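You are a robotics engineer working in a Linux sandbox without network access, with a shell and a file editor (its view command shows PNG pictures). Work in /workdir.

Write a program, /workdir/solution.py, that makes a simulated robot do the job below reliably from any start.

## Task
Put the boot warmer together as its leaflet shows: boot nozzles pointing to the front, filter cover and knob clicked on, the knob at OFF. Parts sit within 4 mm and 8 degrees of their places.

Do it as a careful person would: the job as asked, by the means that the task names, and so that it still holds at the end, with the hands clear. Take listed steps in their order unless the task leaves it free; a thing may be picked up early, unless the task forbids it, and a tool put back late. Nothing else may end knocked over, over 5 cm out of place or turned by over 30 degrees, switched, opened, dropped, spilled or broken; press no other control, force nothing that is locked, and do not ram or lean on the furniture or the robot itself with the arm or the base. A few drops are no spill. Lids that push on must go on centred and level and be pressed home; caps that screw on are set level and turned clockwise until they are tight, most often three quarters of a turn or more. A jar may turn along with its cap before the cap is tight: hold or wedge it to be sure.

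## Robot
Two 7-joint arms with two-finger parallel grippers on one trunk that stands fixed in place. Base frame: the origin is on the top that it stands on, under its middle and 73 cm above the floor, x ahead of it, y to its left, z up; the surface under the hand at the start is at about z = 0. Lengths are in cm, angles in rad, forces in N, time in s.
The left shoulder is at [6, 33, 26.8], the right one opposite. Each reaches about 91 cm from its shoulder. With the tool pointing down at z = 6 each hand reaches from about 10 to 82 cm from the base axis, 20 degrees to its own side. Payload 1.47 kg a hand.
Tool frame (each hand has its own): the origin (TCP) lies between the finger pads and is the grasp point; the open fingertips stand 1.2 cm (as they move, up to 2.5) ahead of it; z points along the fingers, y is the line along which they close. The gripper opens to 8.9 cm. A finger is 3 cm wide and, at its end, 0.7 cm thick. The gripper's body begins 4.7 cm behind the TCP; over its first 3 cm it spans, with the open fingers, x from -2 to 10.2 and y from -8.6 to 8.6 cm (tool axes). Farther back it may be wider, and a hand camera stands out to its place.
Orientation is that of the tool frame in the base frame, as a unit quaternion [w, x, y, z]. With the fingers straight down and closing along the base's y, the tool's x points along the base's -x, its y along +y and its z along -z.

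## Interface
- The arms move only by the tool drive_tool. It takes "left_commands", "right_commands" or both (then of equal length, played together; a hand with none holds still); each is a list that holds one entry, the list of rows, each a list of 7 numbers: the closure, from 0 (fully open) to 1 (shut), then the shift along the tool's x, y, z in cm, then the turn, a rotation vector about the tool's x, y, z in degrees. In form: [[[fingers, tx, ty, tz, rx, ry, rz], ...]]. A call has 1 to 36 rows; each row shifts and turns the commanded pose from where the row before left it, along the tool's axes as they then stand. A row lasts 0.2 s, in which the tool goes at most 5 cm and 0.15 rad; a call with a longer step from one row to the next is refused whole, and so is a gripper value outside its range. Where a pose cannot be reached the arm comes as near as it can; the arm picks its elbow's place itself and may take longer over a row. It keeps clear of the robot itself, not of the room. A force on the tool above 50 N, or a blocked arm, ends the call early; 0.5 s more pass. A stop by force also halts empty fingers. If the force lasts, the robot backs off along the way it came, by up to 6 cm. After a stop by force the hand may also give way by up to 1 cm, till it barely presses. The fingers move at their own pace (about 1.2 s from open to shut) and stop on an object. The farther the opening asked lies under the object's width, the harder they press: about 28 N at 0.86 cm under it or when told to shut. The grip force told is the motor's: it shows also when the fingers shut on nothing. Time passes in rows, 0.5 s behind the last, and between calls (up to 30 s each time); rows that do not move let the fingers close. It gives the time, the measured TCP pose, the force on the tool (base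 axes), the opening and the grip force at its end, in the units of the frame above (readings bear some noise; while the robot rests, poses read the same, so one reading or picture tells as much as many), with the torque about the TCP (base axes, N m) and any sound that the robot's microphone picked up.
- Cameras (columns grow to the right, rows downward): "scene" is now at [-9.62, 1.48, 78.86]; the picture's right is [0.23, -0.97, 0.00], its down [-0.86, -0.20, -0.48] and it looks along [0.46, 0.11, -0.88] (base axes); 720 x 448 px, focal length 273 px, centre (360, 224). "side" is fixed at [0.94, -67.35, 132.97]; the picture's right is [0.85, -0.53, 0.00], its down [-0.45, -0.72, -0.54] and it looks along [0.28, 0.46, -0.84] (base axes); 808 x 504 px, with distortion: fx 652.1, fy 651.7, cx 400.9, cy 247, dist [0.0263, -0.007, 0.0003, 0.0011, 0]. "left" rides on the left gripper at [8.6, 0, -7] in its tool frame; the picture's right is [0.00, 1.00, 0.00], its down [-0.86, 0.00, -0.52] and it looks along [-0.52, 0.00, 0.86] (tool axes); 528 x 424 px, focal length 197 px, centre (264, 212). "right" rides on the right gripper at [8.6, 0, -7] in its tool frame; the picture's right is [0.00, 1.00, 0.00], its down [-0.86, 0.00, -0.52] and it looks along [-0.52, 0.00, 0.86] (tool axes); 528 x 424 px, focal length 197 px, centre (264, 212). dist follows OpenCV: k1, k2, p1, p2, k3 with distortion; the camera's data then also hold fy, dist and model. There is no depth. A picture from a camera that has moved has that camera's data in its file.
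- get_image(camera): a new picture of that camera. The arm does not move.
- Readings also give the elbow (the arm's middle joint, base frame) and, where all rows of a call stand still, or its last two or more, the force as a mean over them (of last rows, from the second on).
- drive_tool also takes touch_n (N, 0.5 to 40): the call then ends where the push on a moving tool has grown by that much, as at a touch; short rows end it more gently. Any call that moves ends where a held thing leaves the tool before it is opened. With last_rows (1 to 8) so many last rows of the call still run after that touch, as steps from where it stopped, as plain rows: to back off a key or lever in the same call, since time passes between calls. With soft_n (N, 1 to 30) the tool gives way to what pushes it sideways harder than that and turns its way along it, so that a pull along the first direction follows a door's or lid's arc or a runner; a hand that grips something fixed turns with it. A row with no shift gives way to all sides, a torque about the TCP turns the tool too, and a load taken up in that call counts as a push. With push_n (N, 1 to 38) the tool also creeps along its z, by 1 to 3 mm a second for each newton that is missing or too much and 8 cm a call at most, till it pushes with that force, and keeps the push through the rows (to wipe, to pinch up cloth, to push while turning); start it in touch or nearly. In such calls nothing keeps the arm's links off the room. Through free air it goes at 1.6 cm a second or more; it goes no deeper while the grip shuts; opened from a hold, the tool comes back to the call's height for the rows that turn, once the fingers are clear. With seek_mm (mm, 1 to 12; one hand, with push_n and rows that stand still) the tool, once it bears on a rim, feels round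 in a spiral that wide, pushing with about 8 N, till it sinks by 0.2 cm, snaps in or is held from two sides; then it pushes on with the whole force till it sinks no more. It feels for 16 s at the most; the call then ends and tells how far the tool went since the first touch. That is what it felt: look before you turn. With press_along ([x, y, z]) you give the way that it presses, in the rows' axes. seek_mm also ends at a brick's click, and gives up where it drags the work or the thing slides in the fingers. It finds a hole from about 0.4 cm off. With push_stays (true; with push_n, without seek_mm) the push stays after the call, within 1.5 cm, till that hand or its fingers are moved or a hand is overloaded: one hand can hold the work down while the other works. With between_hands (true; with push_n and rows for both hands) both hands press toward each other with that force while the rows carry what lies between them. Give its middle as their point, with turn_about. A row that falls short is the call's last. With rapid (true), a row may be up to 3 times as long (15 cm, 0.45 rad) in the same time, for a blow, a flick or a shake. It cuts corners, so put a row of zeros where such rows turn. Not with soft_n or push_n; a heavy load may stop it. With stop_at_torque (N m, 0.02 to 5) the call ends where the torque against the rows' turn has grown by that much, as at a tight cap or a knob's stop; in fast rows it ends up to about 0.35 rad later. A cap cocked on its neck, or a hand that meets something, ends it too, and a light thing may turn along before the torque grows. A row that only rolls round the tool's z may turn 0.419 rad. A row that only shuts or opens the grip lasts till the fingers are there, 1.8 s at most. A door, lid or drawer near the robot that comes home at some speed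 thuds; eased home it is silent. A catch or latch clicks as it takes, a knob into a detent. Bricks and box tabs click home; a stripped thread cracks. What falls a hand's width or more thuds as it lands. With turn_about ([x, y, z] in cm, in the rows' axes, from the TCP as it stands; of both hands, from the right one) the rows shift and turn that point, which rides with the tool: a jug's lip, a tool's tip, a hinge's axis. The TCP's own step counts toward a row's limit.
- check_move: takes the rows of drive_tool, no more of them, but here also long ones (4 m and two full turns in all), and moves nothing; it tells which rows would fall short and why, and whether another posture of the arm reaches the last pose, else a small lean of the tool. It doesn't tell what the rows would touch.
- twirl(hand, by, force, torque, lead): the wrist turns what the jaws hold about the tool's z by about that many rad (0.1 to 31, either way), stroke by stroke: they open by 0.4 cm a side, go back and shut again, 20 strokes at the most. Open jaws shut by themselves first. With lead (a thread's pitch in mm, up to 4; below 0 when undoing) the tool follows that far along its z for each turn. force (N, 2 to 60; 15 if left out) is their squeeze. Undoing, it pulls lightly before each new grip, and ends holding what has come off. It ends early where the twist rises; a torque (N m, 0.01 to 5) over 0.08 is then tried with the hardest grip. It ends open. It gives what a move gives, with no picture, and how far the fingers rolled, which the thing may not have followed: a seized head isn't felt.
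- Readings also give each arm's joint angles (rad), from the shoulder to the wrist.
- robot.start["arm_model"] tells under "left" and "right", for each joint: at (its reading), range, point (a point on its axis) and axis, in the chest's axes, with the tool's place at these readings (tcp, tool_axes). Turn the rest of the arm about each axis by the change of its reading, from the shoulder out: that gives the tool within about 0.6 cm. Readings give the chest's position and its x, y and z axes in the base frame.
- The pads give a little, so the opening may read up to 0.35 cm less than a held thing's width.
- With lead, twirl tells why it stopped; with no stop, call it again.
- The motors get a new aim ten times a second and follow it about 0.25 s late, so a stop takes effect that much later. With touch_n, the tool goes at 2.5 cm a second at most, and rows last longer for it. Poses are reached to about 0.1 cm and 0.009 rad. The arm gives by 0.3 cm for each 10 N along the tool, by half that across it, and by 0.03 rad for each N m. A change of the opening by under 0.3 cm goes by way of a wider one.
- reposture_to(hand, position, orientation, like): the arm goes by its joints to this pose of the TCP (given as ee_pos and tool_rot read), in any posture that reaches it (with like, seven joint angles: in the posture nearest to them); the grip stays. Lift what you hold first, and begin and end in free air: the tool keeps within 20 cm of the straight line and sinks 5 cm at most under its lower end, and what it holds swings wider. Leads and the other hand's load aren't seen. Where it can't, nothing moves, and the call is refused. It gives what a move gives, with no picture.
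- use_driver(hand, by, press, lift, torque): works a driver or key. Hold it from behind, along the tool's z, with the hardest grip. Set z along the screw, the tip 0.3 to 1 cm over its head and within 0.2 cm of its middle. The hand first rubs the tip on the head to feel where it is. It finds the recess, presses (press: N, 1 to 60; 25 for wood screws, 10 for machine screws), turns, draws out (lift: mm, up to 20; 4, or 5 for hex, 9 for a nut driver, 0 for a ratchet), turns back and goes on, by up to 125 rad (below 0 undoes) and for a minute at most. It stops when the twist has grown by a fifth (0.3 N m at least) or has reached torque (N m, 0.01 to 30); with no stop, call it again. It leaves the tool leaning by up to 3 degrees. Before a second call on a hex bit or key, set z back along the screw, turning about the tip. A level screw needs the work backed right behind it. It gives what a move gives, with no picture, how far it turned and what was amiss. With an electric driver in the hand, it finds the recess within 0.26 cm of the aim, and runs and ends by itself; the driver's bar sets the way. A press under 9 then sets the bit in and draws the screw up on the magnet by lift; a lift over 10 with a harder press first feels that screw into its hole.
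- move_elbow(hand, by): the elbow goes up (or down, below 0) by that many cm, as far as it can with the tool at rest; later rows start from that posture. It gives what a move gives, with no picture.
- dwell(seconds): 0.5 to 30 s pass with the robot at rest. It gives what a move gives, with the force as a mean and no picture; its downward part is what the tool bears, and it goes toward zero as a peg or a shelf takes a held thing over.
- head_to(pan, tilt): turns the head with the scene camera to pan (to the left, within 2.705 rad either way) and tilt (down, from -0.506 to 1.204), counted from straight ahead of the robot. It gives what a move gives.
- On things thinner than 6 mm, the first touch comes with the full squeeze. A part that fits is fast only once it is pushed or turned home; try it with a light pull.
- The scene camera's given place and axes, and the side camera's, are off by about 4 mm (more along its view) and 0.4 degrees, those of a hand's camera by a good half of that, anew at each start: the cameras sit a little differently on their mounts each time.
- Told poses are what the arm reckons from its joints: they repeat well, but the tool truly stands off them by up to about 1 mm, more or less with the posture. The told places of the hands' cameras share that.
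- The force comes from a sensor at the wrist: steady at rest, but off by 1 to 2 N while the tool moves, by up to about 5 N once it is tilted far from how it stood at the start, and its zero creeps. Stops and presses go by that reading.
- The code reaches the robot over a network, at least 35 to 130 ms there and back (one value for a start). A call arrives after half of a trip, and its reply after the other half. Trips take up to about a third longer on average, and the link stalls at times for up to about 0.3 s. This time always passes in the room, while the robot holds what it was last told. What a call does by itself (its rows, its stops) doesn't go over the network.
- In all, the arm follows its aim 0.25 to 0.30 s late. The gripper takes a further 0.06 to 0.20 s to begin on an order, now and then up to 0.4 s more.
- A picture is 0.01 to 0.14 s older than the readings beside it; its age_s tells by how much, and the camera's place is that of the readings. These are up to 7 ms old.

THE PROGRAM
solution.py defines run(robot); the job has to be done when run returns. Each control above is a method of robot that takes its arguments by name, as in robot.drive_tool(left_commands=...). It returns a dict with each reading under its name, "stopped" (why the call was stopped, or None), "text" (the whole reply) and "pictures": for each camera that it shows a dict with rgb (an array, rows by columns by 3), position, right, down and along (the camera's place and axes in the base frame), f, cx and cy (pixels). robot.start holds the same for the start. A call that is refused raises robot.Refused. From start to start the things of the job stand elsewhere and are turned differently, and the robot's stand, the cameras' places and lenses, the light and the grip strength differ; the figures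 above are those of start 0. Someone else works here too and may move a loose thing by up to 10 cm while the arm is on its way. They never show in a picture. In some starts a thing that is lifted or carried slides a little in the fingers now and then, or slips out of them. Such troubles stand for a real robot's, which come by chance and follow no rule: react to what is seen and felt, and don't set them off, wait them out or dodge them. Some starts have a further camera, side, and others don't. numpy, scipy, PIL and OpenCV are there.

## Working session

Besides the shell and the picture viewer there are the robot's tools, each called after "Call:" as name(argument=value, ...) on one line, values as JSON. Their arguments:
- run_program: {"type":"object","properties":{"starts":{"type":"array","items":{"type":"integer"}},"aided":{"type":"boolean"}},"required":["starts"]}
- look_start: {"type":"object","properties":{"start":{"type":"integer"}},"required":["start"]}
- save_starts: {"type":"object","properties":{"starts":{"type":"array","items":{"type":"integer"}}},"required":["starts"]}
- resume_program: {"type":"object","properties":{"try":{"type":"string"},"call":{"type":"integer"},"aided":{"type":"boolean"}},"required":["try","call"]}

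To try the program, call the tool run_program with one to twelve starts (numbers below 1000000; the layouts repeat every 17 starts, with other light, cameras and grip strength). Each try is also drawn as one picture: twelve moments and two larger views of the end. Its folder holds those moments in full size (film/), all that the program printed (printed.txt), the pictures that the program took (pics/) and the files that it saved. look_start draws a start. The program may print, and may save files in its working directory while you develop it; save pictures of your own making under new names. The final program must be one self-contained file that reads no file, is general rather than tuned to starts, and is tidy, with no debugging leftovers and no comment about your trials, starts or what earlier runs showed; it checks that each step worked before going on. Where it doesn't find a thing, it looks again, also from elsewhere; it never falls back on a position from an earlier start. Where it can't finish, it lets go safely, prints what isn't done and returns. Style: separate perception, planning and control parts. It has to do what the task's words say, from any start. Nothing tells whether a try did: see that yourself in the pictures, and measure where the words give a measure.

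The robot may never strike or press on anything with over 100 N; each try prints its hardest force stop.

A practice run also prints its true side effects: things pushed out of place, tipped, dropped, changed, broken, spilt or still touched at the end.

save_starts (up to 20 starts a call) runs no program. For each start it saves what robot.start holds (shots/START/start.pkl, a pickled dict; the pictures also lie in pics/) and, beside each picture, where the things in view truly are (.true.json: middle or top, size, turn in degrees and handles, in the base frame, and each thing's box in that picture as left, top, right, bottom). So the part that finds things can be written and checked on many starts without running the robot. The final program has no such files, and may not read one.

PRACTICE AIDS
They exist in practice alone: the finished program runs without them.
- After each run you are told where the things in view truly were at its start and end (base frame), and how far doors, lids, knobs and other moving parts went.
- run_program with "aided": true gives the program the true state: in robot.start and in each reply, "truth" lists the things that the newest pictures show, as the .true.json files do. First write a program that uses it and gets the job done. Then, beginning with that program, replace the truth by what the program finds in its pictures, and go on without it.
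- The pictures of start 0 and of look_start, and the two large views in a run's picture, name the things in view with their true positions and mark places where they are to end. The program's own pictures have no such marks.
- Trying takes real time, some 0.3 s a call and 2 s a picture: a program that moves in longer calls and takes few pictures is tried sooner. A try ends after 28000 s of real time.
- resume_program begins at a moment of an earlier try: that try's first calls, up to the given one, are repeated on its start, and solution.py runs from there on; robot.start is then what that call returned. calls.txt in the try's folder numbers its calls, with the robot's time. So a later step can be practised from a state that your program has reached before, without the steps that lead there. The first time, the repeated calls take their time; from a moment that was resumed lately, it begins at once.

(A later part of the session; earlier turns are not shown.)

```bash
cd /workdir; cat src/s30_planning.py
```

```text
# ======================================================================================
# Planning: routes through the room, viewpoints, and how to take each part to its place
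# ======================================================================================

CRUISE = 14.5  # between places, the hand and its load stay above the tallest loose part
STAND_OFF = 11.0  # from this far back the hand looks at what it will take or has let go
HOVER = 3.0  # from this far up it aims what it holds
LIFT = 4.5  # this takes a part out of any socket
PLAY = 0.7  # room between an open finger and the part
DETOUR = 2.5  # the drawback of handling a part once more
SELF_MARGIN = 2.4  # the robot lets its hand come no nearer to itself
PARKING = {"left": shift(14, 60, 40) @ turn(Z, 250) @ DOWN, "right": shift(14, -60, 40) @ turn(Z, 110) @ DOWN}


@dataclass(eq=False)
class Leg:
    """A piece of a route: to a posture, with the tool on a straight line or else by the joints."""
    posture: np.ndarray
    by_joints: bool = False


class Mover:
    """An arm in its surroundings, with the fingers at one opening and perhaps a load between them."""

    def __init__(self, arm, obstacles, other_arm, gap, load=None):
        self.arm, self.hand = arm, hand_boxes(gap)
        self.laden = self.hand + (load or Boxes())
        self.obstacles = obstacles + other_arm + arm.housing
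        self.keep_out = (COLUMNS + other_arm.grown(1.0)).grown(SELF_MARGIN)
        around = obstacles + other_arm.grown(SELF_MARGIN)
        self.around_links = around[np.linalg.norm(around.poses[:, :2, 3] - arm.shoulder[:2], axis=1) > 1]

    def lowest(self, tools):
        """How low the hand and its load hang."""
        return (tools[:, 2, :3] @ self.laden.corners().reshape(-1, 3).T).min(1) + tools[:, 2, 3]

    def link_room(self, q):
        """How far the links stay from the obstacles."""
        distances = self.around_links.distance(self.arm.balls(q).reshape(-1, 3)).reshape(len(q), -1)
        return (distances - self.arm.ball_radii).min(1)

    def self_room(self, q):
        """How much farther the hand stays from the robot itself than it has to."""
        return self.hand.clearance(self.arm.tools(q), self.keep_out)

    def room(self, q):
        by_robot = np.minimum(self.link_room(q), self.self_room(q))
        return np.minimum(self.laden.clearance(self.arm.tools(q), self.obstacles), by_robot + 0.7)

    def _climb(self, q, room):
        """Postures from q straight upward while they keep that much room, and how low the hand hangs in each."""
        T = self.arm.tools(q)
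        lowest = self.lowest(T)[0]
        rises = np.arange(0, max(CRUISE + 35 - lowest, 1), 1.25)
        above, reached = self.arm.follow(np.array([shift(z=rise) @ T[0] for rise in rises]), q)
        count = max(np.cumprod(reached & (self.room(above) > room)).sum(), 1)
        return above[:count], lowest + rises[:count]

    def _bends(self, a, b):
        """Postures to pass through on the way from a to b: none, on the straight line, or nearer the robot."""
        yield []
        middle = (a + b) / 2
        A, B, halfway = self.arm.tools([a, b, middle])
        midpoint = np.r_[(A + B)[:2, 3] / 2, max(A[2, 3], B[2, 3])]
        hub = np.array([self.arm.shoulder[0] + 30, 0.8 * self.arm.shoulder[1], midpoint[2] + 4])
        for point in (midpoint, (midpoint + hub) / 2, hub):
            q, reached = self.arm.follow(pose(halfway[:3, :3], point)[None], middle)
            if reached[0]:
                yield [q[0]]

    def _room_along(self, *keys):
        """The least room on the way through some postures."""
        sweeps = [np.linspace(p, q, int(np.abs(q - p).max() / 0.04) + 2) for p, q in zip(keys, keys[1:])]
        return self.room(np.concatenate(sweeps)).min()

    def route(self, start, goal, least=0.9):
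        """Legs that lead up, across and down from one posture to another with at least so much room, or None."""
        ends = np.minimum(self.room(np.array([start, goal])) - 0.15, 0.5)
        if np.abs(goal - start).max() < 0.2 and self._room_along(start, goal) > ends.min():
            return [Leg(goal)]
        (up, up_levels), (down, down_levels) = self._climb(start, ends[0]), self._climb(goal, ends[1])
        steps = sorted({(min(up_levels.searchsorted(CRUISE + rise), len(up) - 1),
                         min(down_levels.searchsorted(CRUISE + rise), len(down) - 1))
                        for rise in (0, 5, 10, 15, 20, 27, 35)})
        best, most = None, least
        for i, j in steps:
            for bend in self._bends(up[i], down[j]):
                room = self._room_along(up[i], *bend, down[j])
                if room > most:
                    across = [Leg(q, by_joints=True) for q in (*bend, down[j])]
                    best, most = [Leg(up[i])] * bool(i) + across + [Leg(goal)] * bool(j), room + 0.2
                if room > 2.5:
                    return best
        return best

    def _sidesteps(self, q):
        """Short, straight legs out of a tight spot, the one that ends with the most room first."""
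        T, least, ends = self.arm.tools(q)[0], min(self.room(q[None])[0] - 0.15, 0.5), []
        for azimuth, elevation in itertools.product(range(0, 360, 45), (10, 45)):
            way = apply(turn(Z, azimuth) @ turn(Y, -elevation), X)
            path, reached = self.arm.follow(np.array([shift(*distance * way) @ T for distance in range(1, 13)]), q)
            room = self.room(path)
            count = np.cumprod(reached & (room > least)).sum()
            if count > 3:
                ends.append((room[count - 1], Leg(path[count - 1])))
        yield from ([leg] for _, leg in sorted(ends, key=lambda end: -end[0])[:3])

    def any_route(self, start, haven, goal):
        """A route that, failing a direct one, calls at a safe posture, sidesteps first, or makes do with less room."""
        for least in (0.9, 0.5):
            onward = cache(lambda: self.route(haven, goal, least))
            for lead in itertools.chain([[]], self._sidesteps(start)):
                here = lead[-1].posture if lead else start
                direct = self.route(here, goal, least)
                if direct:
                    return lead + direct
                out = onward() and self.route(here, haven, least)
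                if out:
                    return lead + out + onward()
        return None


def viewpoint(target, distance, azimuth, elevation, lead=12.0):
    """The tool pose whose camera stands at this bearing from the target.

    The target then shows lead degrees off the tool's axis, toward the fingers.
    """
    bearing = turn(Z, azimuth) @ turn(Y, 90 - elevation)
    T = bearing @ turn(Y, -lead) @ turn(X, 180)
    T[:3, 3] = target + distance * bearing[:3, 2] - T[:3, :3] @ CAMERA_MOUNT[:3, 3]
    return T


def opening_for(width):
    return min(width + 2 * PLAY, OPEN_GAP)


def reaching_hand(width):
    """The room that the hand takes up while it comes in along its axis and shuts on that width."""
    opening = opening_for(width)
    palms = [palm_boxes(opening).at(shift(z=-back)) for back in np.linspace(0, STAND_OFF, 4)]
    return sum(palms, finger_boxes(opening) + finger_boxes(width)[[0, 4]])


# Where on the pads a part's grip point may lie: to the side, and behind the tips.
PAD_SPOTS = [(0, 0.6), (0.6, 0.6), (-0.6, 0.6), (0, 0.15), (1.1, 0.4), (-1.1, 0.4)]


def pad_drawback(kind, grasps, width):
    """Grows as the pads bear on less of the part, and farther from the line along which it is pushed home."""
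    cells = ground_grid((-1.35, 1.4), (0.15, 2.6), 0.3).reshape(-1, 3)
    pad = np.c_[cells[:, 0], cells[:, 2], fingertip(width) - cells[:, 1]]
    points = pad @ grasps[:, :3, :3].transpose(0, 2, 1) + grasps[:, None, :3, 3]
    bearing = kind.boxes.distance(points.reshape(-1, 3)).reshape(len(grasps), -1) < 0
    area = 0.09 * bearing.sum(1) + 1e-6
    centre = 0.09 * (points * bearing[..., None]).sum(1) / area[:, None]
    return np.where(area > 0.6, 3 / area + 0.4 * np.hypot(centre[:, 0], centre[:, 1]), np.inf)


@cache
def grasps_of(kind):
    """For each width: tool poses in the part's frame and their drawbacks, by approach and by spot on the pads."""
    groups = {}
    for axis, width, drawback, points in kind.grips:
        first = X if abs(axis @ Z) > 0.9 else -Z
        for (rank, point), side, angle in itertools.product(enumerate(points), (1, -1), range(0, 360, 15)):
            z = apply(turn(axis, angle), first)
            T = pose(np.array([np.cross(side * axis, z), side * axis, z]).T, point)
            row = [(T @ shift(-aside, 0, behind - fingertip(width)), drawback + 0.05 * rank + 0.2 * abs(aside))
                   for aside, behind in PAD_SPOTS]
            groups.setdefault(width, []).append(row)
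    grasps = {}
    for width, rows in groups.items():
        poses, costs = (np.array([[entry[k] for entry in row] for row in rows]) for k in (0, 1))
        flat = poses.reshape(-1, 4, 4)
        free = ((palm_boxes(width).clearance(flat, kind.boxes, 1) > 0.6)
                & (finger_boxes(width + 0.3).clearance(flat, kind.boxes, 1) > 0))
        grasps[width] = poses, costs + np.where(free, pad_drawback(kind, flat, width), np.inf).reshape(costs.shape)
    return grasps


def crowding(room, wanted, least):
    """The drawback of having so little room."""
    return np.where(room > least, 3 * np.maximum(1 - room / wanted, 0) ** 2, np.inf)


@dataclass
class Transfer:
    """A way to take a thing to a goal. The grasp is the tool's pose in the part's frame."""
    cost: float
    side: str
    thing: Thing
    grasp: np.ndarray
    width: float
    goal: np.ndarray
    at_pick: np.ndarray
    at_goal: np.ndarray
    place: Place = None
    backs_out: bool = False
    drags: bool = False

    @property
    def pick(self):
        return self.thing.pose @ self.grasp

    @property
    def lifted(self):
        """Where the route sets off: straight above the pick, or back along the fingers if something overhangs it."""
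        return shift(z=LIFT) @ self.pick @ shift(z=-STAND_OFF * self.backs_out)

    @property
    def clear_of_part(self):
        """How far back from the pick the fingertips are still short of the part."""
        skin = apply(inverse(self.grasp), self.thing.kind.skin)
        return min(fingertip(self.width) - skin[np.abs(skin[:, 0]) < 2.2, 2].min() + 2.0, STAND_OFF - 3)

    @property
    def load(self):
        return self.thing.kind.boxes.at(inverse(self.grasp))

    @property
    def release(self):
        return self.goal @ self.grasp

    @property
    def hover(self):
        return shift(z=HOVER + (self.place.slide if self.place else 0)) @ self.release


class Planner:
    """Chooses grasps and viewpoints. It reckons with one arm at work and the other one parked."""

    def __init__(self, arms):
        self.arms = arms
        self.parked = {side: arm.solve(PARKING[side][None])[0][0] for side, arm in arms.items()}
        self.shoulders = sum((arm.housing for arm in arms.values()), Boxes())
        self.mishaps = []  # hands, and tool poses that have brought them trouble

    def _mover(self, scene, side, without, gap, load=None, other_arm=None):
        other = other_side(side)
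        other_arm = other_arm or self.arms[other].boxes(self.parked[other]) + hand_boxes(OPEN_GAP).at(PARKING[other])
        return Mover(self.arms[side], scene.ground + scene.wall + scene.solids(without), other_arm, gap, load)

    def _wariness(self, side, tools):
        """The drawback of poses that are like those which have brought trouble."""
        drawback = np.zeros(len(tools))
        for hand, T in self.mishaps:
            near = np.linalg.norm(tools[:, :3, 3] - T[:3, 3], axis=1) < 6
            angles = np.linalg.norm(rotation_vector(tools[:, :3, :3] @ T[:3, :3].T), axis=1)
            alike = np.maximum(1 - angles / 0.8, 0)
            drawback += near * (0.4 + 1.6 * alike if hand == side else 0.6 * alike)
        return drawback

    @staticmethod
    def _stance(scene, tools, width):
        """The drawback of the hand's slant: infinite if it points upward or the fingertips meet the ground."""
        slant = np.arccos(np.clip(-tools[..., 2, 2], -1, 1))
        corners = np.array([(x, y, fingertip(width), 1) for x in (-1.6, 1.6)
                            for y in np.array([-1, 1]) * (opening_for(width) / 2 + 0.75)])
        tips = np.einsum("...ij,cj->...ci", tools[..., :3, :], corners)
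        above = (tips[..., 2] - scene.height(tips.reshape(-1, 3)).reshape(tips.shape[:-1])).min(-1)
        return np.where((slant < 1.65) & (above > 0.15), 1.2 * slant ** 2 + 0.6 * slant ** 4, np.inf)

    def cramp(self, scene, thing, tools, width):
        """The drawback of what stands around the hand at these poses."""
        hand = reaching_hand(width)
        others = scene.fixtures() + scene.wall + self.shoulders + boxes_of(t for t in scene.loose if t is not thing)
        floor = scene.ground + (BASE_BOXES + BASE_FITTINGS).at(scene.base)
        return (crowding(hand.clearance(tools, others, 1.5), 1.5, 0.25)
                + crowding(hand.clearance(tools, boxes_of(scene.assembled()), 0.8), 0.8, 0.15)
                + crowding(hand.clearance(tools, floor, 0.3), 0.3, 0.03) / 3
                + crowding(palm_boxes(opening_for(width)).clearance(tools, floor, 1.5), 1.5, 0.4))

    def _postures(self, scene, side, thing, tools, width):
        """The arm's postures for some tool poses, and their drawbacks."""
        q, strain = self.arms[side].solve(tools)
        mover = self._mover(scene, side, thing, opening_for(width))
        crossing = np.maximum(-np.sign(self.arms[side].shoulder[1]) * tools[:, 1, 3], 0)
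        return q, (strain + crowding(mover.link_room(q), 3.0, 0.0) + crowding(mover.self_room(q), 0.8, 0.0) / 2
                   + 0.015 * crossing + self._wariness(side, tools))

    def _options(self, scene, thing, goals, place):
        for width, (grasps, costs) in grasps_of(thing.kind).items():
            costs = costs + self._stance(scene, thing.pose @ grasps, width)
            usable = np.isfinite(costs)
            costs[usable] += self.cramp(scene, thing, thing.pose @ grasps[usable], width)
            grasps, costs = (values[np.isfinite(costs).any(1)] for values in (grasps, costs))
            if not len(grasps):
                continue
            both = np.array([costs + self._stance(scene, goal @ grasps, width) for goal in goals])
            for side in self.arms:
                at_pick, effort = self._postures(scene, side, thing, thing.pose @ grasps[:, 0], width)
                totals = both.min(2) + effort
                ranks = totals.argsort(1).argsort(1)
                g, n = np.nonzero(np.isfinite(totals) & (ranks < max(400 // len(goals), 25)))
                if not len(n):
                    continue
                chosen = grasps[n, both[g, n].argmin(1)]
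                at_goal, effort = self._postures(scene, side, thing, goals[g] @ chosen, width)
                totals = (totals[g, n] + effort + self.cramp(scene, thing, goals[g] @ chosen, width)
                          + 0.04 * ((at_goal - at_pick[n]) ** 2).sum(1))
                for k in np.nonzero(np.isfinite(totals))[0]:
                    yield Transfer(totals[k], side, thing, chosen[k], width, goals[g[k]], at_pick[n[k]], at_goal[k],
                                   place)

    def _rehearse(self, scene, transfer):
        """Whether the arm can do every leg of a transfer."""
        arm, back = self.arms[transfer.side], shift(z=-STAND_OFF)
        stops = [transfer.pick @ back, shift(z=LIFT) @ transfer.pick, transfer.lifted, transfer.pick,
                 transfer.hover, transfer.release @ back]
        q, reached = arm.follow(np.array(stops), np.repeat([transfer.at_pick, transfer.at_goal], (4, 2), 0))
        empty = self._mover(scene, transfer.side, None, opening_for(transfer.width))
        laden = self._mover(scene, transfer.side, transfer.thing, transfer.width, transfer.load)
        if not reached.all() or min(empty.link_room(q).min(), empty.self_room(q).min()) < 0:
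            return False
        if not transfer.drags and (laden.room(np.r_[np.linspace(q[1], q[2], 5), q[4:5]]).min() < 0.2
                                   or laden.route(q[2], q[4]) is None):
            return False
        return all(empty.route(self.parked[transfer.side], q[k]) is not None for k in (0, 5))

    def _best(self, scene, options, rank=lambda option: option.cost):
        """The best of some transfers that works. Those that are much like one that doesn't are passed over."""
        failed = []
        for option in sorted(options, key=rank):
            postures = np.r_[option.at_pick, option.at_goal]
            if any(np.abs(postures - other).max() < 0.08 for other in failed):
                continue
            for way in (option, replace(option, backs_out=True)):
                if self._rehearse(scene, way):
                    return way
            failed.append(postures)
            if len(failed) > 40:
                break
        return None

    def _fittings(self, scene, thing, place):
        if thing.kind is KNOB and thing.pose[2, 2] < 0.7:
            return []
        return list(self._options(scene, thing, np.array([scene.base @ place.pose @ S for S in place.turns]), place))

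    @staticmethod
    def free_spots(scene, thing, count=4):
        """Level spots with room around them, well apart."""
        points = apply(scene.board, ground_grid((-24, 26), (-70, 70), 2.0)).reshape(-1, 3)
        points[:, 2] = scene.height(points)
        reach = np.ptp(thing.kind.shape.vertices, axis=0).max() / 2 + 1
        rim = [points + reach * turn(Z, angle)[:3, 0] for angle in range(0, 360, 45)]
        level = np.all([(scene.height(p) == points[:, 2]) & (scene.table.distance(p * [1, 1, 0] - 4 * Z) < -0.9)
                        for p in rim], 0) & (points[:, 2] < 2)
        room = np.minimum(scene.solids(thing).distance(points + Z), -scene.table.grown((0, 0, 50)).distance(points) + 3)
        appeal = np.minimum(room, 14) - 0.03 * np.abs(points - thing.middle).sum(1)
        appeal[~level | (room <= reach + 1)] = -np.inf
        spots = []
        while len(spots) < count and np.isfinite(appeal.max()):
            spots.append(points[appeal.argmax()])
            appeal[np.linalg.norm(points - spots[-1], axis=1) < 12] = -np.inf
        return spots

    def _set_downs(self, scene, thing, rest):
        """Transfers that leave a thing resting in a certain way on a free spot."""
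        turns = [rest @ S for S in thing.kind.symmetries]
        turns = [T for k, T in enumerate(turns) if not any(T[2, :3] @ other[2, :3] > 0.95 for other in turns[:k])]
        goals = [shift(*spot) @ turn(Z, yaw) @ T for spot in self.free_spots(scene, thing)
                 for yaw in range(0, 360, 45) for T in turns]
        return list(self._options(scene, thing, np.array(goals), None)) if goals else []

    def _effort_from(self, scene, thing, T, place):
        """How hard a thing would be to fit if it lay elsewhere: at once, or after standing it up."""
        moved = Thing(thing.kind, T)
        scene = replace(scene, loose=[moved if other is thing else other for other in scene.loose])
        direct = min((option.cost for option in self._fittings(scene, moved, place)), default=np.inf)
        return direct if direct < np.inf or T[2, 2] > 0.9 else 2 * DETOUR + 10 * np.arccos(T[2, 2])

    def _regrasp(self, scene, thing, place):
        """The best transfer that sets a thing down to be gripped anew, its cost including what follows.

        The thing is stood up or left on the same side. Only if that is of little help is it laid on another.
        """
        kind, candidates = thing.kind, []
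        now = max(kind.rests, key=lambda rest: max((rest @ S)[2, :3] @ thing.pose[2, :3] for S in kind.symmetries))
        for rest in sorted(kind.rests, key=lambda rest: (rest is not now and rest[2, 2] < 0.99, -rest[2, 2])):
            upright = rest[2, 2] > 0.99
            if not upright and rest is not now and any(other.cost < 4 * DETOUR for other in candidates):
                break
            by_heading = {}
            for option in sorted(self._set_downs(scene, thing, rest), key=lambda option: option.cost):
                by_heading.setdefault(() if upright else tuple(option.goal[:2, 2].round(1)), []).append(option)
            for best in filter(None, (self._best(scene, options[:8]) for options in by_heading.values())):
                effort = self._effort_from(scene, thing, best.goal, place)
                candidates.append(replace(best, cost=best.cost + DETOUR + effort))
        return min(candidates, key=lambda option: option.cost, default=None)

    def _clearing(self, scene, thing, place):
        """The best transfer that takes a neighbour out of a thing's way, its cost including what follows."""
        candidates = []
        for other in scene.loose:
            if other is not thing and np.linalg.norm(other.middle - thing.middle) < 14:
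                cleared = replace(scene, loose=[t for t in scene.loose if t is not other])
                effort = self._effort_from(cleared, thing, thing.pose, place)
                best = effort < 2 * DETOUR and self._best(scene, self._set_downs(scene, other, other.kind.rests[0]))
                if best:
                    candidates.append(replace(best, cost=best.cost + DETOUR + effort))
        return min(candidates, key=lambda option: option.cost, default=None)

    def _slides(self, scene, thing):
        """Level, free shifts that bring a thing into more open surroundings, the best first."""
        solids = scene.solids(thing) + scene.wall
        shifts = np.array([apply(turn(Z, angle), way * X) for way in (4, 8, 12, 16) for angle in range(0, 360, 20)])
        over = thing.middle + np.r_[[0 * X], shifts][:, None] + np.outer((0, 6, 12), Z)
        openness = np.minimum((solids + self.shoulders).distance(over.reshape(-1, 3)), 12).reshape(-1, 3).mean(1)
        gains = openness[1:] - openness[0] - 0.1 * np.linalg.norm(shifts, axis=1)
        least = thing.kind.boxes.clearance(thing.pose[None], solids, 0.9)[0] - 0.1
        skin = apply(thing.pose, thing.kind.skin[::5])
        for k in np.argsort(-gains)[:(gains > 0.5).sum()]:
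            path = np.outer(np.linspace(0.1, 1, 10), shifts[k])
            swept = (skin + path[:, None]).reshape(-1, 3)
            if (thing.kind.boxes.clearance(np.array([shift(*p) @ thing.pose for p in path]), solids, 1).min() > least
                    and scene.height(swept).max() <= scene.height(skin).max()
                    and not np.ptp(scene.height(skin + shifts[k]))
                    and scene.table.distance(swept * [1, 1, 0] - 2.5 * Z).max() < -2):
                yield shifts[k]

    def _drag(self, scene, thing):
        """A transfer that slides a thing into the open, with the shut fingertips pressing on its top."""
        eye = apply(thing.pose, thing.kind.mass_centre) + 20 * Z
        top = eye - Z * min(thing.boxes.depth(eye, -Z[None])[0], 20)
        leans = [turn(Z, azimuth) @ turn(Y, slant) @ DOWN @ turn(Z, roll) for azimuth in range(0, 360, 30)
                 for slant in (0, 15, 30, 45) for roll in range(0, 360, 90)]
        lowest_corners = [shift(*np.sign(T[2, :2].round(2)) * (1.5, 0.7), -fingertip(0)) for T in leans]
        tools = shift(*top) @ np.array(leans) @ np.array(lowest_corners)
        costs = 2 * (1 + tools[:, 2, 2]) + self.cramp(scene, thing, tools, 0)
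        tools, costs = tools[np.isfinite(costs)], costs[np.isfinite(costs)]
        for offset in itertools.islice(self._slides(scene, thing), 8 * bool(len(tools))):
            moved = shift(*offset)
            totals = costs + sum(self.cramp(scene, thing, shift(*offset * k / 4) @ tools, 0) for k in range(1, 5))
            options = []
            for side in self.arms:
                at_pick, first = self._postures(scene, side, thing, tools, 0)
                at_goal, last = self._postures(scene, side, thing, moved @ tools, 0)
                sums = totals + first + last + np.where(np.abs(at_goal - at_pick).max(1) < 1, 0, np.inf)
                options += [Transfer(sums[k], side, thing, inverse(thing.pose) @ tools[k], 0, moved @ thing.pose,
                                     at_pick[k], at_goal[k], drags=True) for k in np.nonzero(np.isfinite(sums))[0]]
            best = self._best(scene, options)
            if best:
                return best
        return None

    def put_aside(self, scene, transfer, joints):
        """The same transfer with a new goal: a free spot, on which the part rests as it did before."""
        kind, side = transfer.thing.kind, transfer.side
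        spots = [shift(*spot) @ turn(Z, yaw) @ shift(*-transfer.thing.middle) @ transfer.thing.pose
                 for spot in self.free_spots(scene, transfer.thing, 8) for yaw in range(0, 360, 30)]
        goals = np.array([settled(kind, T, scene) for T in spots]).reshape(-1, 4, 4)
        q, effort = self._postures(scene, side, None, goals @ transfer.grasp, transfer.width)
        effort += self.cramp(scene, None, shift(z=0.5) @ goals @ transfer.grasp, transfer.width)
        laden = self._mover(scene, side, None, transfer.width, transfer.load)
        for k in np.argsort(effort)[:min(np.isfinite(effort).sum(), 30)]:
            aside = replace(transfer, goal=goals[k], at_goal=q[k], place=None)
            above, reached = self.arms[side].follow(aside.hover[None], q[k])
            if reached[0] and laden.any_route(joints, self.parked[side], above[0]):
                return aside
        return None

    @staticmethod
    def _outlooks(mover, targets, blockers, distances, elevations):
        """Poses from which a hand's camera sees some points, with their postures, lines of sight and drawbacks."""
        middle = targets.mean(0)
        tools = np.array([viewpoint(middle, distance, azimuth, elevation) for distance in distances
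                          for elevation in elevations for azimuth in range(0, 360, 30)])
        eyes = (tools @ CAMERA_MOUNT)[:, :3, 3]
        hidden = np.array([blockers.hide(eye, targets).mean() for eye in eyes])
        q, strain = mover.arm.solve(tools)
        safe = (mover.lowest(tools) > CRUISE - 1) & (mover.room(q) > 2.5)
        costs = strain + 2 * hidden + np.linalg.norm(eyes - middle, axis=1) / 20
        return tools, q, unit(middle - eyes), np.where(safe, costs, np.inf)

    def viewpoints(self, scene, point, sides, load=None, count=3):
        """A hand, and poses from which it sees a point from different sides. Earlier sides are favoured."""
        targets = point + np.array([Z, 2 * X, -2 * X, 2 * Y, -2 * Y]) + Z
        blockers = scene.solids()[scene.solids().distances(point[None])[:, 0] > 2.5]
        tours = []
        for rank, side in enumerate(sides):
            mover = self._mover(scene, side, None, OPEN_GAP, load)
            tools, q, sights, costs = self._outlooks(mover, targets, blockers, (27, 34), (58, 72))
            chosen, total = [], 0.5 * rank
            while len(chosen) < count and np.isfinite(costs.min()):
                chosen.append(costs.argmin())
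                total += costs.min() - 10
                costs = costs + 4 * np.maximum(1 - np.linalg.norm(sights - sights[chosen[-1]], axis=1) / 0.7, 0)
            tours.append((total, side, [tools[k] for k in sorted(chosen, key=lambda k: q[k, 6])]))
        return min(tours, key=lambda tour: tour[0])[1:]

    def side_viewpoints(self, scene, transfer, holder):
        """Poses from which the other hand sees a hovering part and its goal from the side, the best first."""
        kind, hover = transfer.thing.kind, transfer.hover
        mover = self._mover(scene, other_side(transfer.side), None, OPEN_GAP, None, holder + transfer.load.at(hover))
        foot = (hover @ inverse(transfer.grasp))[:3, 3]
        targets = foot + np.outer((-HOVER + 0.5, -1, 0, 1, 0.6 * kind.shape.middle[2], kind.shape.middle[2]), Z)
        tools, _, sights, costs = self._outlooks(mover, targets, scene.solids() + holder, (21, 27, 34), (20, 35, 50))
        own_sight = unit(foot - (hover @ CAMERA_MOUNT)[:3, 3])
        costs += 2 * (sights @ own_sight) ** 2 - (sights @ hover[:3, 1]) ** 2
        return tools[np.argsort(costs)[:min(np.isfinite(costs).sum(), 6)]]

    def next_transfer(self, scene, place, busy):
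        """What to do next to fill a place: fit a part, or first make that easier. The busy hand is favoured."""
        things = [thing for thing in scene.loose if thing.kind is place.kind]
        options = [option for thing in things for option in self._fittings(scene, thing, place)]
        plans = [self._best(scene, options, lambda option: option.cost - 0.2 * (option.side == busy))]
        for detour, thing in itertools.product((self._clearing, self._regrasp), things):
            if min((plan.cost for plan in plans if plan), default=np.inf) > 2 * DETOUR:
                plans.append(detour(scene, thing, place))
        if not any(plans):
            plans = [self._drag(scene, thing) for thing in things]
        return min(filter(None, plans), key=lambda plan: plan.cost, default=None)
```

```bash
cd /workdir; sed -n 315,545p src/s20_perception.py
```

```text
def fit_base(views, guesses, blockers):
    """The base's best fit from starting points in and around the guesses."""
    corners = apply(guesses[0], BASE.vertices)
    tracers = [Tracer(BASE, view, blockers, "grey") for view in views if view.sees(corners).any()]
    belief = stiffness((3, 3, 0.1), (0.2, 0.2, 10))
    return max((fit(tracers, guess @ shift(x, y), belief) for guess in guesses
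                for x, y in itertools.product((-0.8, 0, 0.8), repeat=2)), key=lambda found: found.merit)


def find_board(views, base):
    blockers = COLUMNS + MAST + BASE_BOXES.at(base)
    grid = ground_grid((8, 75), (-85, 85), 0.8, BOARD_TOP)
    wood, _ = mosaic(views, grid, lambda view: view.share("wood") - view.share("table"), blockers)
    spot = match_rectangle(wood, grid, 16.5, 44)
    spot = max((spot @ S for S in spins(2)), key=lambda T: T[:3, 0] @ base[:3, 0])
    tracers = [Tracer(BOARD, view, blockers, "wood") for view in views]
    return fit(tracers, spot, stiffness((3, 3, 0.02), (0.02, 0.02, 5)), (8, 6, 4, 3, 2, 1.5))


def find_leaflet(views, board):
    """The leaflet's stand, somewhere behind the board."""
    panel = apply(LEAFLET_PANEL, ground_grid((-21, 21.1), (1, 30), 1.5)[..., [2, 0, 1]].reshape(-1, 3))
    spots = [board @ shift(x, y) for x in np.arange(14, 30, 0.8) for y in np.arange(-24, 24.1, 0.8)]
    points = np.array([apply(spot, panel) for spot in spots])
    score = np.zeros(len(spots))
    for view in views:
        paper = view.share("white") - 3 * view.share("table", "wood")
        score += (view.read(paper, points) * view.frames(*view.project(points))).sum(1)
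    tracers = [Tracer(LEAFLET, view, BOARD_BOXES.at(board), "white") for view in views]
    belief = stiffness((2, 2, 0.05), (0.1, 0.1, 8))
    found = max((fit(tracers, spots[score.argmax()] @ shift(x) @ LEAFLET_PANEL, belief, (8, 6, 4, 3, 2, 1.5))
                 for x in (-1.5, 0, 1.5)), key=lambda f: f.merit)
    return found.pose @ inverse(LEAFLET_PANEL), found.quality


def find_table(views, board):
    """The table top as far as it is seen, as a box."""
    grid = ground_grid((-50, 60), (-100, 100), 1.0)
    share, _ = mosaic(views, apply(board, grid), lambda view: view.share("table"), COLUMNS + MAST)
    x, y, _ = grid[ndimage.binary_opening(share > 0.6, np.ones((3, 3)))].T
    return Boxes.spanning((x.min() - 0.5, x.max() + 0.5, y.min() - 0.5, y.max() + 0.5, -5, 0)).at(board)


@dataclass(eq=False)
class Thing:
    kind: Kind
    pose: np.ndarray
    inspected: bool = False

    @property
    def boxes(self):
        return self.kind.boxes.at(self.pose)

    @property
    def middle(self):
        return apply(self.pose, self.kind.shape.middle)


def boxes_of(things):
    return sum((thing.boxes for thing in things), Boxes())


@dataclass
class Scene:
    """Where things are. The poses of fitted parts are kept in the base's frame, under their places."""
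    base: np.ndarray
    board: np.ndarray
    leaflet: np.ndarray
    table: Boxes
    clutter: Boxes = field(default_factory=Boxes)
    loose: list = field(default_factory=list)
    fitted: dict = field(default_factory=dict)

    @property
    def ground(self):
        return self.table + BOARD_BOXES.at(self.board)

    @property
    def wall(self):
        """The wall is taken to stand where the table ends."""
        return Boxes([self.table.poses[0] @ shift(self.table.halves[0, 0] + 10, 0, 50)], [(10, 200, 60)])

    def assembled(self, but=None):
        return [Thing(place.kind, self.base @ T) for place, T in self.fitted.items() if place is not but]

    def assembly(self, but):
        """The base and what is on it, leaving out one place."""
        return BASE_BOXES.at(self.base) + boxes_of(self.assembled(but))

    def unfit(self, place):
        """Takes the part in a place, and those on top of it, for loose ones again."""
        if place in self.fitted:
            self.loose.append(Thing(place.kind, self.base @ self.fitted.pop(place)))
        for other in PLACES:
            if other.below is place:
                self.unfit(other)

    def unaccounted(self):
        """The kinds of the parts whose whereabouts aren't known."""
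        known = [thing.kind for thing in self.loose + self.assembled()]
        return [kind for kind, count in STOCK for _ in range(count - known.count(kind))]

    def fixtures(self):
        return COLUMNS + MAST + CRADLES.at(self.board) + LEAFLET_BOXES.at(self.leaflet) + self.clutter

    def solids(self, without=None):
        """Everything that stands on the ground."""
        parts = boxes_of(thing for thing in self.loose + self.assembled() if thing is not without)
        return self.fixtures() + (BASE_BOXES + BASE_FITTINGS).at(self.base) + parts

    def height(self, points):
        """The height of the table, the board or the base under some points."""
        tops = BOARD_BOXES.at(self.board) + BASE_BOXES.at(self.base)
        above = points * [1, 1, 0] + [0, 0, 0.6], points * [1, 1, 0] + [0, 0, 4]
        return BOARD_TOP * (tops.distance(above[0]) < 0) + BASE_TOP * (tops.distance(above[1]) < 0)


def find_clutter(views, scene):
    """Boxes over whatever else lies on the table: spots where no view shows the table's colour or a part's."""
    step = 2.0
    grid = apply(scene.board, ground_grid((-45, 45), (-95, 95), step))
    foreign, count = mosaic(views, grid, lambda view: 1 - view.share("table", *PART_COLOURS[:3]), scene.solids())
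    flat = grid.reshape(-1, 3)
    open_ground = (scene.table.distance(flat - Z) < -0.9) & (BOARD_BOXES.at(scene.board).distance(flat) > 2)
    spots = (foreign > 0.6) & (count > 1) & open_ground.reshape(count.shape)
    labels, _ = ndimage.label(ndimage.binary_dilation(spots))
    spans = [(a.start, a.stop - 1, b.start, b.stop - 1) for k, (a, b) in enumerate(ndimage.find_objects(labels), 1)
             if (spots & (labels == k)).sum() > 1]
    return Boxes.spanning(*[(-45 + step * x0, -45 + step * x1, -95 + step * y0, -95 + step * y1, 0, 7)
                            for x0, x1, y0, y1 in spans]).at(scene.board)


# ---- Loose parts ---------------------------------------------------------------------

class Votes:
    """For each part's colour, a grid of how well the views agree that something of that colour is there."""

    STEP = 0.6

    def __init__(self, views, scene, low, high):
        self.low = np.array(low, float)
        axes = [np.arange(a, b, self.STEP, dtype=np.float32) for a, b in zip(low, high)]
        grid = np.stack(np.meshgrid(*axes, indexing="ij"), -1)
        self.columns = grid[:, :, 0].astype(float)
        points = grid.reshape(-1, 3)
        total, count = np.zeros((len(points), len(PART_COLOURS)), np.float32), np.zeros(len(points), np.float32)
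        for view in views:
            evidence, depth = self._evidence(view, scene)
            pixels, distance = view.project(points)
            seen = np.nonzero(view.frames(pixels, distance))[0]
            column, row = pixels[seen].round().astype(int).T
            free = distance[seen] < depth[row, column] + 0.3
            total[seen[free]] += evidence[row[free], column[free]]
            count[seen[free]] += 1
        self.grids = {colour: (total[:, k] / (count + 0.5)).reshape(grid.shape[:3])
                      for k, colour in enumerate(PART_COLOURS)}

    @staticmethod
    def _evidence(view, scene):
        """For each pixel: whether it shows each colour rather than what is known to lie there, and how far that is."""
        column, row = np.meshgrid(*(np.arange(1, n, 3) - c for n, c in zip(view.size, view.centre)))
        rays = np.stack([column, row, np.full(row.shape, view.focal)], -1).reshape(-1, 3) / view.focal
        layers = [scene.table, BOARD_BOXES.at(scene.board) + CRADLES.at(scene.board), BASE_BOXES.at(scene.base),
                  view.robot + (COLUMNS + MAST + LEAFLET_BOXES.at(scene.leaflet)).grown(0.2) + scene.clutter
                  + boxes_of(scene.loose + scene.assembled())]
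        rays = rays @ view.pose[:3, :3].T
        depths = np.array([boxes.depth(view.eye, rays) for boxes in layers] + [np.full(len(rays), 1e3)])
        table, wood, dark, grey, white = (view.likeness(name) for name in ("table", "wood", "dark", "grey", "white"))
        known = np.zeros_like(table)
        anything = np.maximum.reduce([table, wood, grey, white])
        for k, likeness in enumerate((table, wood, dark, anything, anything)):
            there = cv2.dilate((depths.argmin(0) == k).reshape(row.shape).astype(np.uint8), np.ones((2, 2), np.uint8))
            known = np.maximum(known, likeness * cv2.resize(there, tuple(view.size), interpolation=cv2.INTER_NEAREST))
        own = np.stack([grey, np.maximum(white, 0.4 * grey), view.likeness("teal"), view.likeness("orange")], -1)
        evidence = (own - known[..., None]) / (np.maximum(own.max(2), known) + 0.05)[..., None]
        evidence[..., 1] = np.where(known > 0.5 * grey, evidence[..., 1], np.maximum(evidence[..., 1], 0))
        depth = cv2.resize(depths.min(0).reshape(row.shape), tuple(view.size), interpolation=cv2.INTER_NEAREST)
        return np.where(evidence < 0, 2 * evidence, evidence), depth

    def fill(self, kind, attitude, positions):
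        """The mean vote over a part's skin, for one attitude at many positions. Tops show their colour best."""
        grid, skin = self.grids[kind.colour], apply(attitude, kind.skin)
        on_top = kind.boxes.at(attitude).distance(skin + 0.4 * Z) > 0
        weights = np.where(on_top, 1, 0.5 * (skin[:, 2] > skin[:, 2].min() + 0.5) * (kind.colour != "white"))
        cells = np.rint((positions[:, None] + skin[weights > 0] - self.low) / self.STEP).astype(np.int32)
        votes = grid[tuple(np.clip(cells[..., k], 0, grid.shape[k] - 1) for k in range(3))]
        return votes @ weights[weights > 0] / weights.sum()

    def positions(self, colour, scene, highest):
        """The points of the ground, up to some height, over which something of that colour may be."""
        columns = self.columns.reshape(-1, 3)
        ground = scene.height(columns).reshape(*self.columns.shape[:2], 1)
        over = self.low[2] + self.STEP * np.arange(self.grids[colour].shape[2]) - ground
        votes = ndimage.uniform_filter(self.grids[colour], (3, 3, 1) if colour == "grey" else (2, 2, 1))
        peaks = np.where((over > 1) & (ground <= highest), votes, -1).max(2)
        off_table = (scene.table.distance(columns - 2 * Z) > 0) | (scene.wall.distance(columns) < 3)
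        peaks[off_table.reshape(peaks.shape)] = -1
        lowest = max(min(0.3, 0.6 * peaks.max()), np.sort(peaks, None)[-min(1800, peaks.size)])
        spots = self.columns[ndimage.binary_dilation(peaks > lowest)]
        levels = [np.c_[spots[:, :2], scene.height(spots + offset)] for offset in (0 * X, 2 * X, -2 * X, 2 * Y, -2 * Y)]
        positions = np.unique(np.concatenate(levels).round(2), axis=0)
        return positions[positions[:, 2] <= highest]

    def guesses(self, kind, attitudes, positions, solids, count):
        """The poses that the votes favour: at some places, and a few at each."""
        fills = np.array([self.fill(kind, attitude, positions) for attitude in attitudes])
        alike = (np.array(attitudes)[:, None] @ np.array(kind.symmetries))[..., :3, :3]
        chosen, tries = [], np.zeros(len(positions))
        while len(chosen) < count and fills.size and fills.max() > 0.05:
            a, p = np.unravel_index(fills.argmax(), fills.shape)
            near = np.linalg.norm(positions - positions[p], axis=1) < 2.5
            T = shift(*positions[p]) @ attitudes[a]
            if kind.boxes.clearance(T[None], solids, 1)[0] > -1.0:
                chosen.append((fills[a, p], T))
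                tries[near] += 1
            else:
                near = np.linalg.norm(positions - positions[p], axis=1) < 1.3
            fills[np.ix_(np.einsum("asij,ij->as", alike, alike[a, 0]).max(1) > 2.85, near)] = -1
            fills[:, tries >= 3] = -1
        return chosen


def headings_of(kind, rest):
    """A way of resting at each heading, leaving out those that look alike."""
    attitudes, step = [], 5 if kind.boxes.halves.max() > 6 else 10
    for yaw in range(0, 360, step):
        T = turn(Z, yaw) @ rest
        alike = (T @ np.array(kind.symmetries))[:, :3, :3]
        if not any(np.einsum("sij,ij->s", alike, known[:3, :3]).max() > 2.995 for known in attitudes):
```

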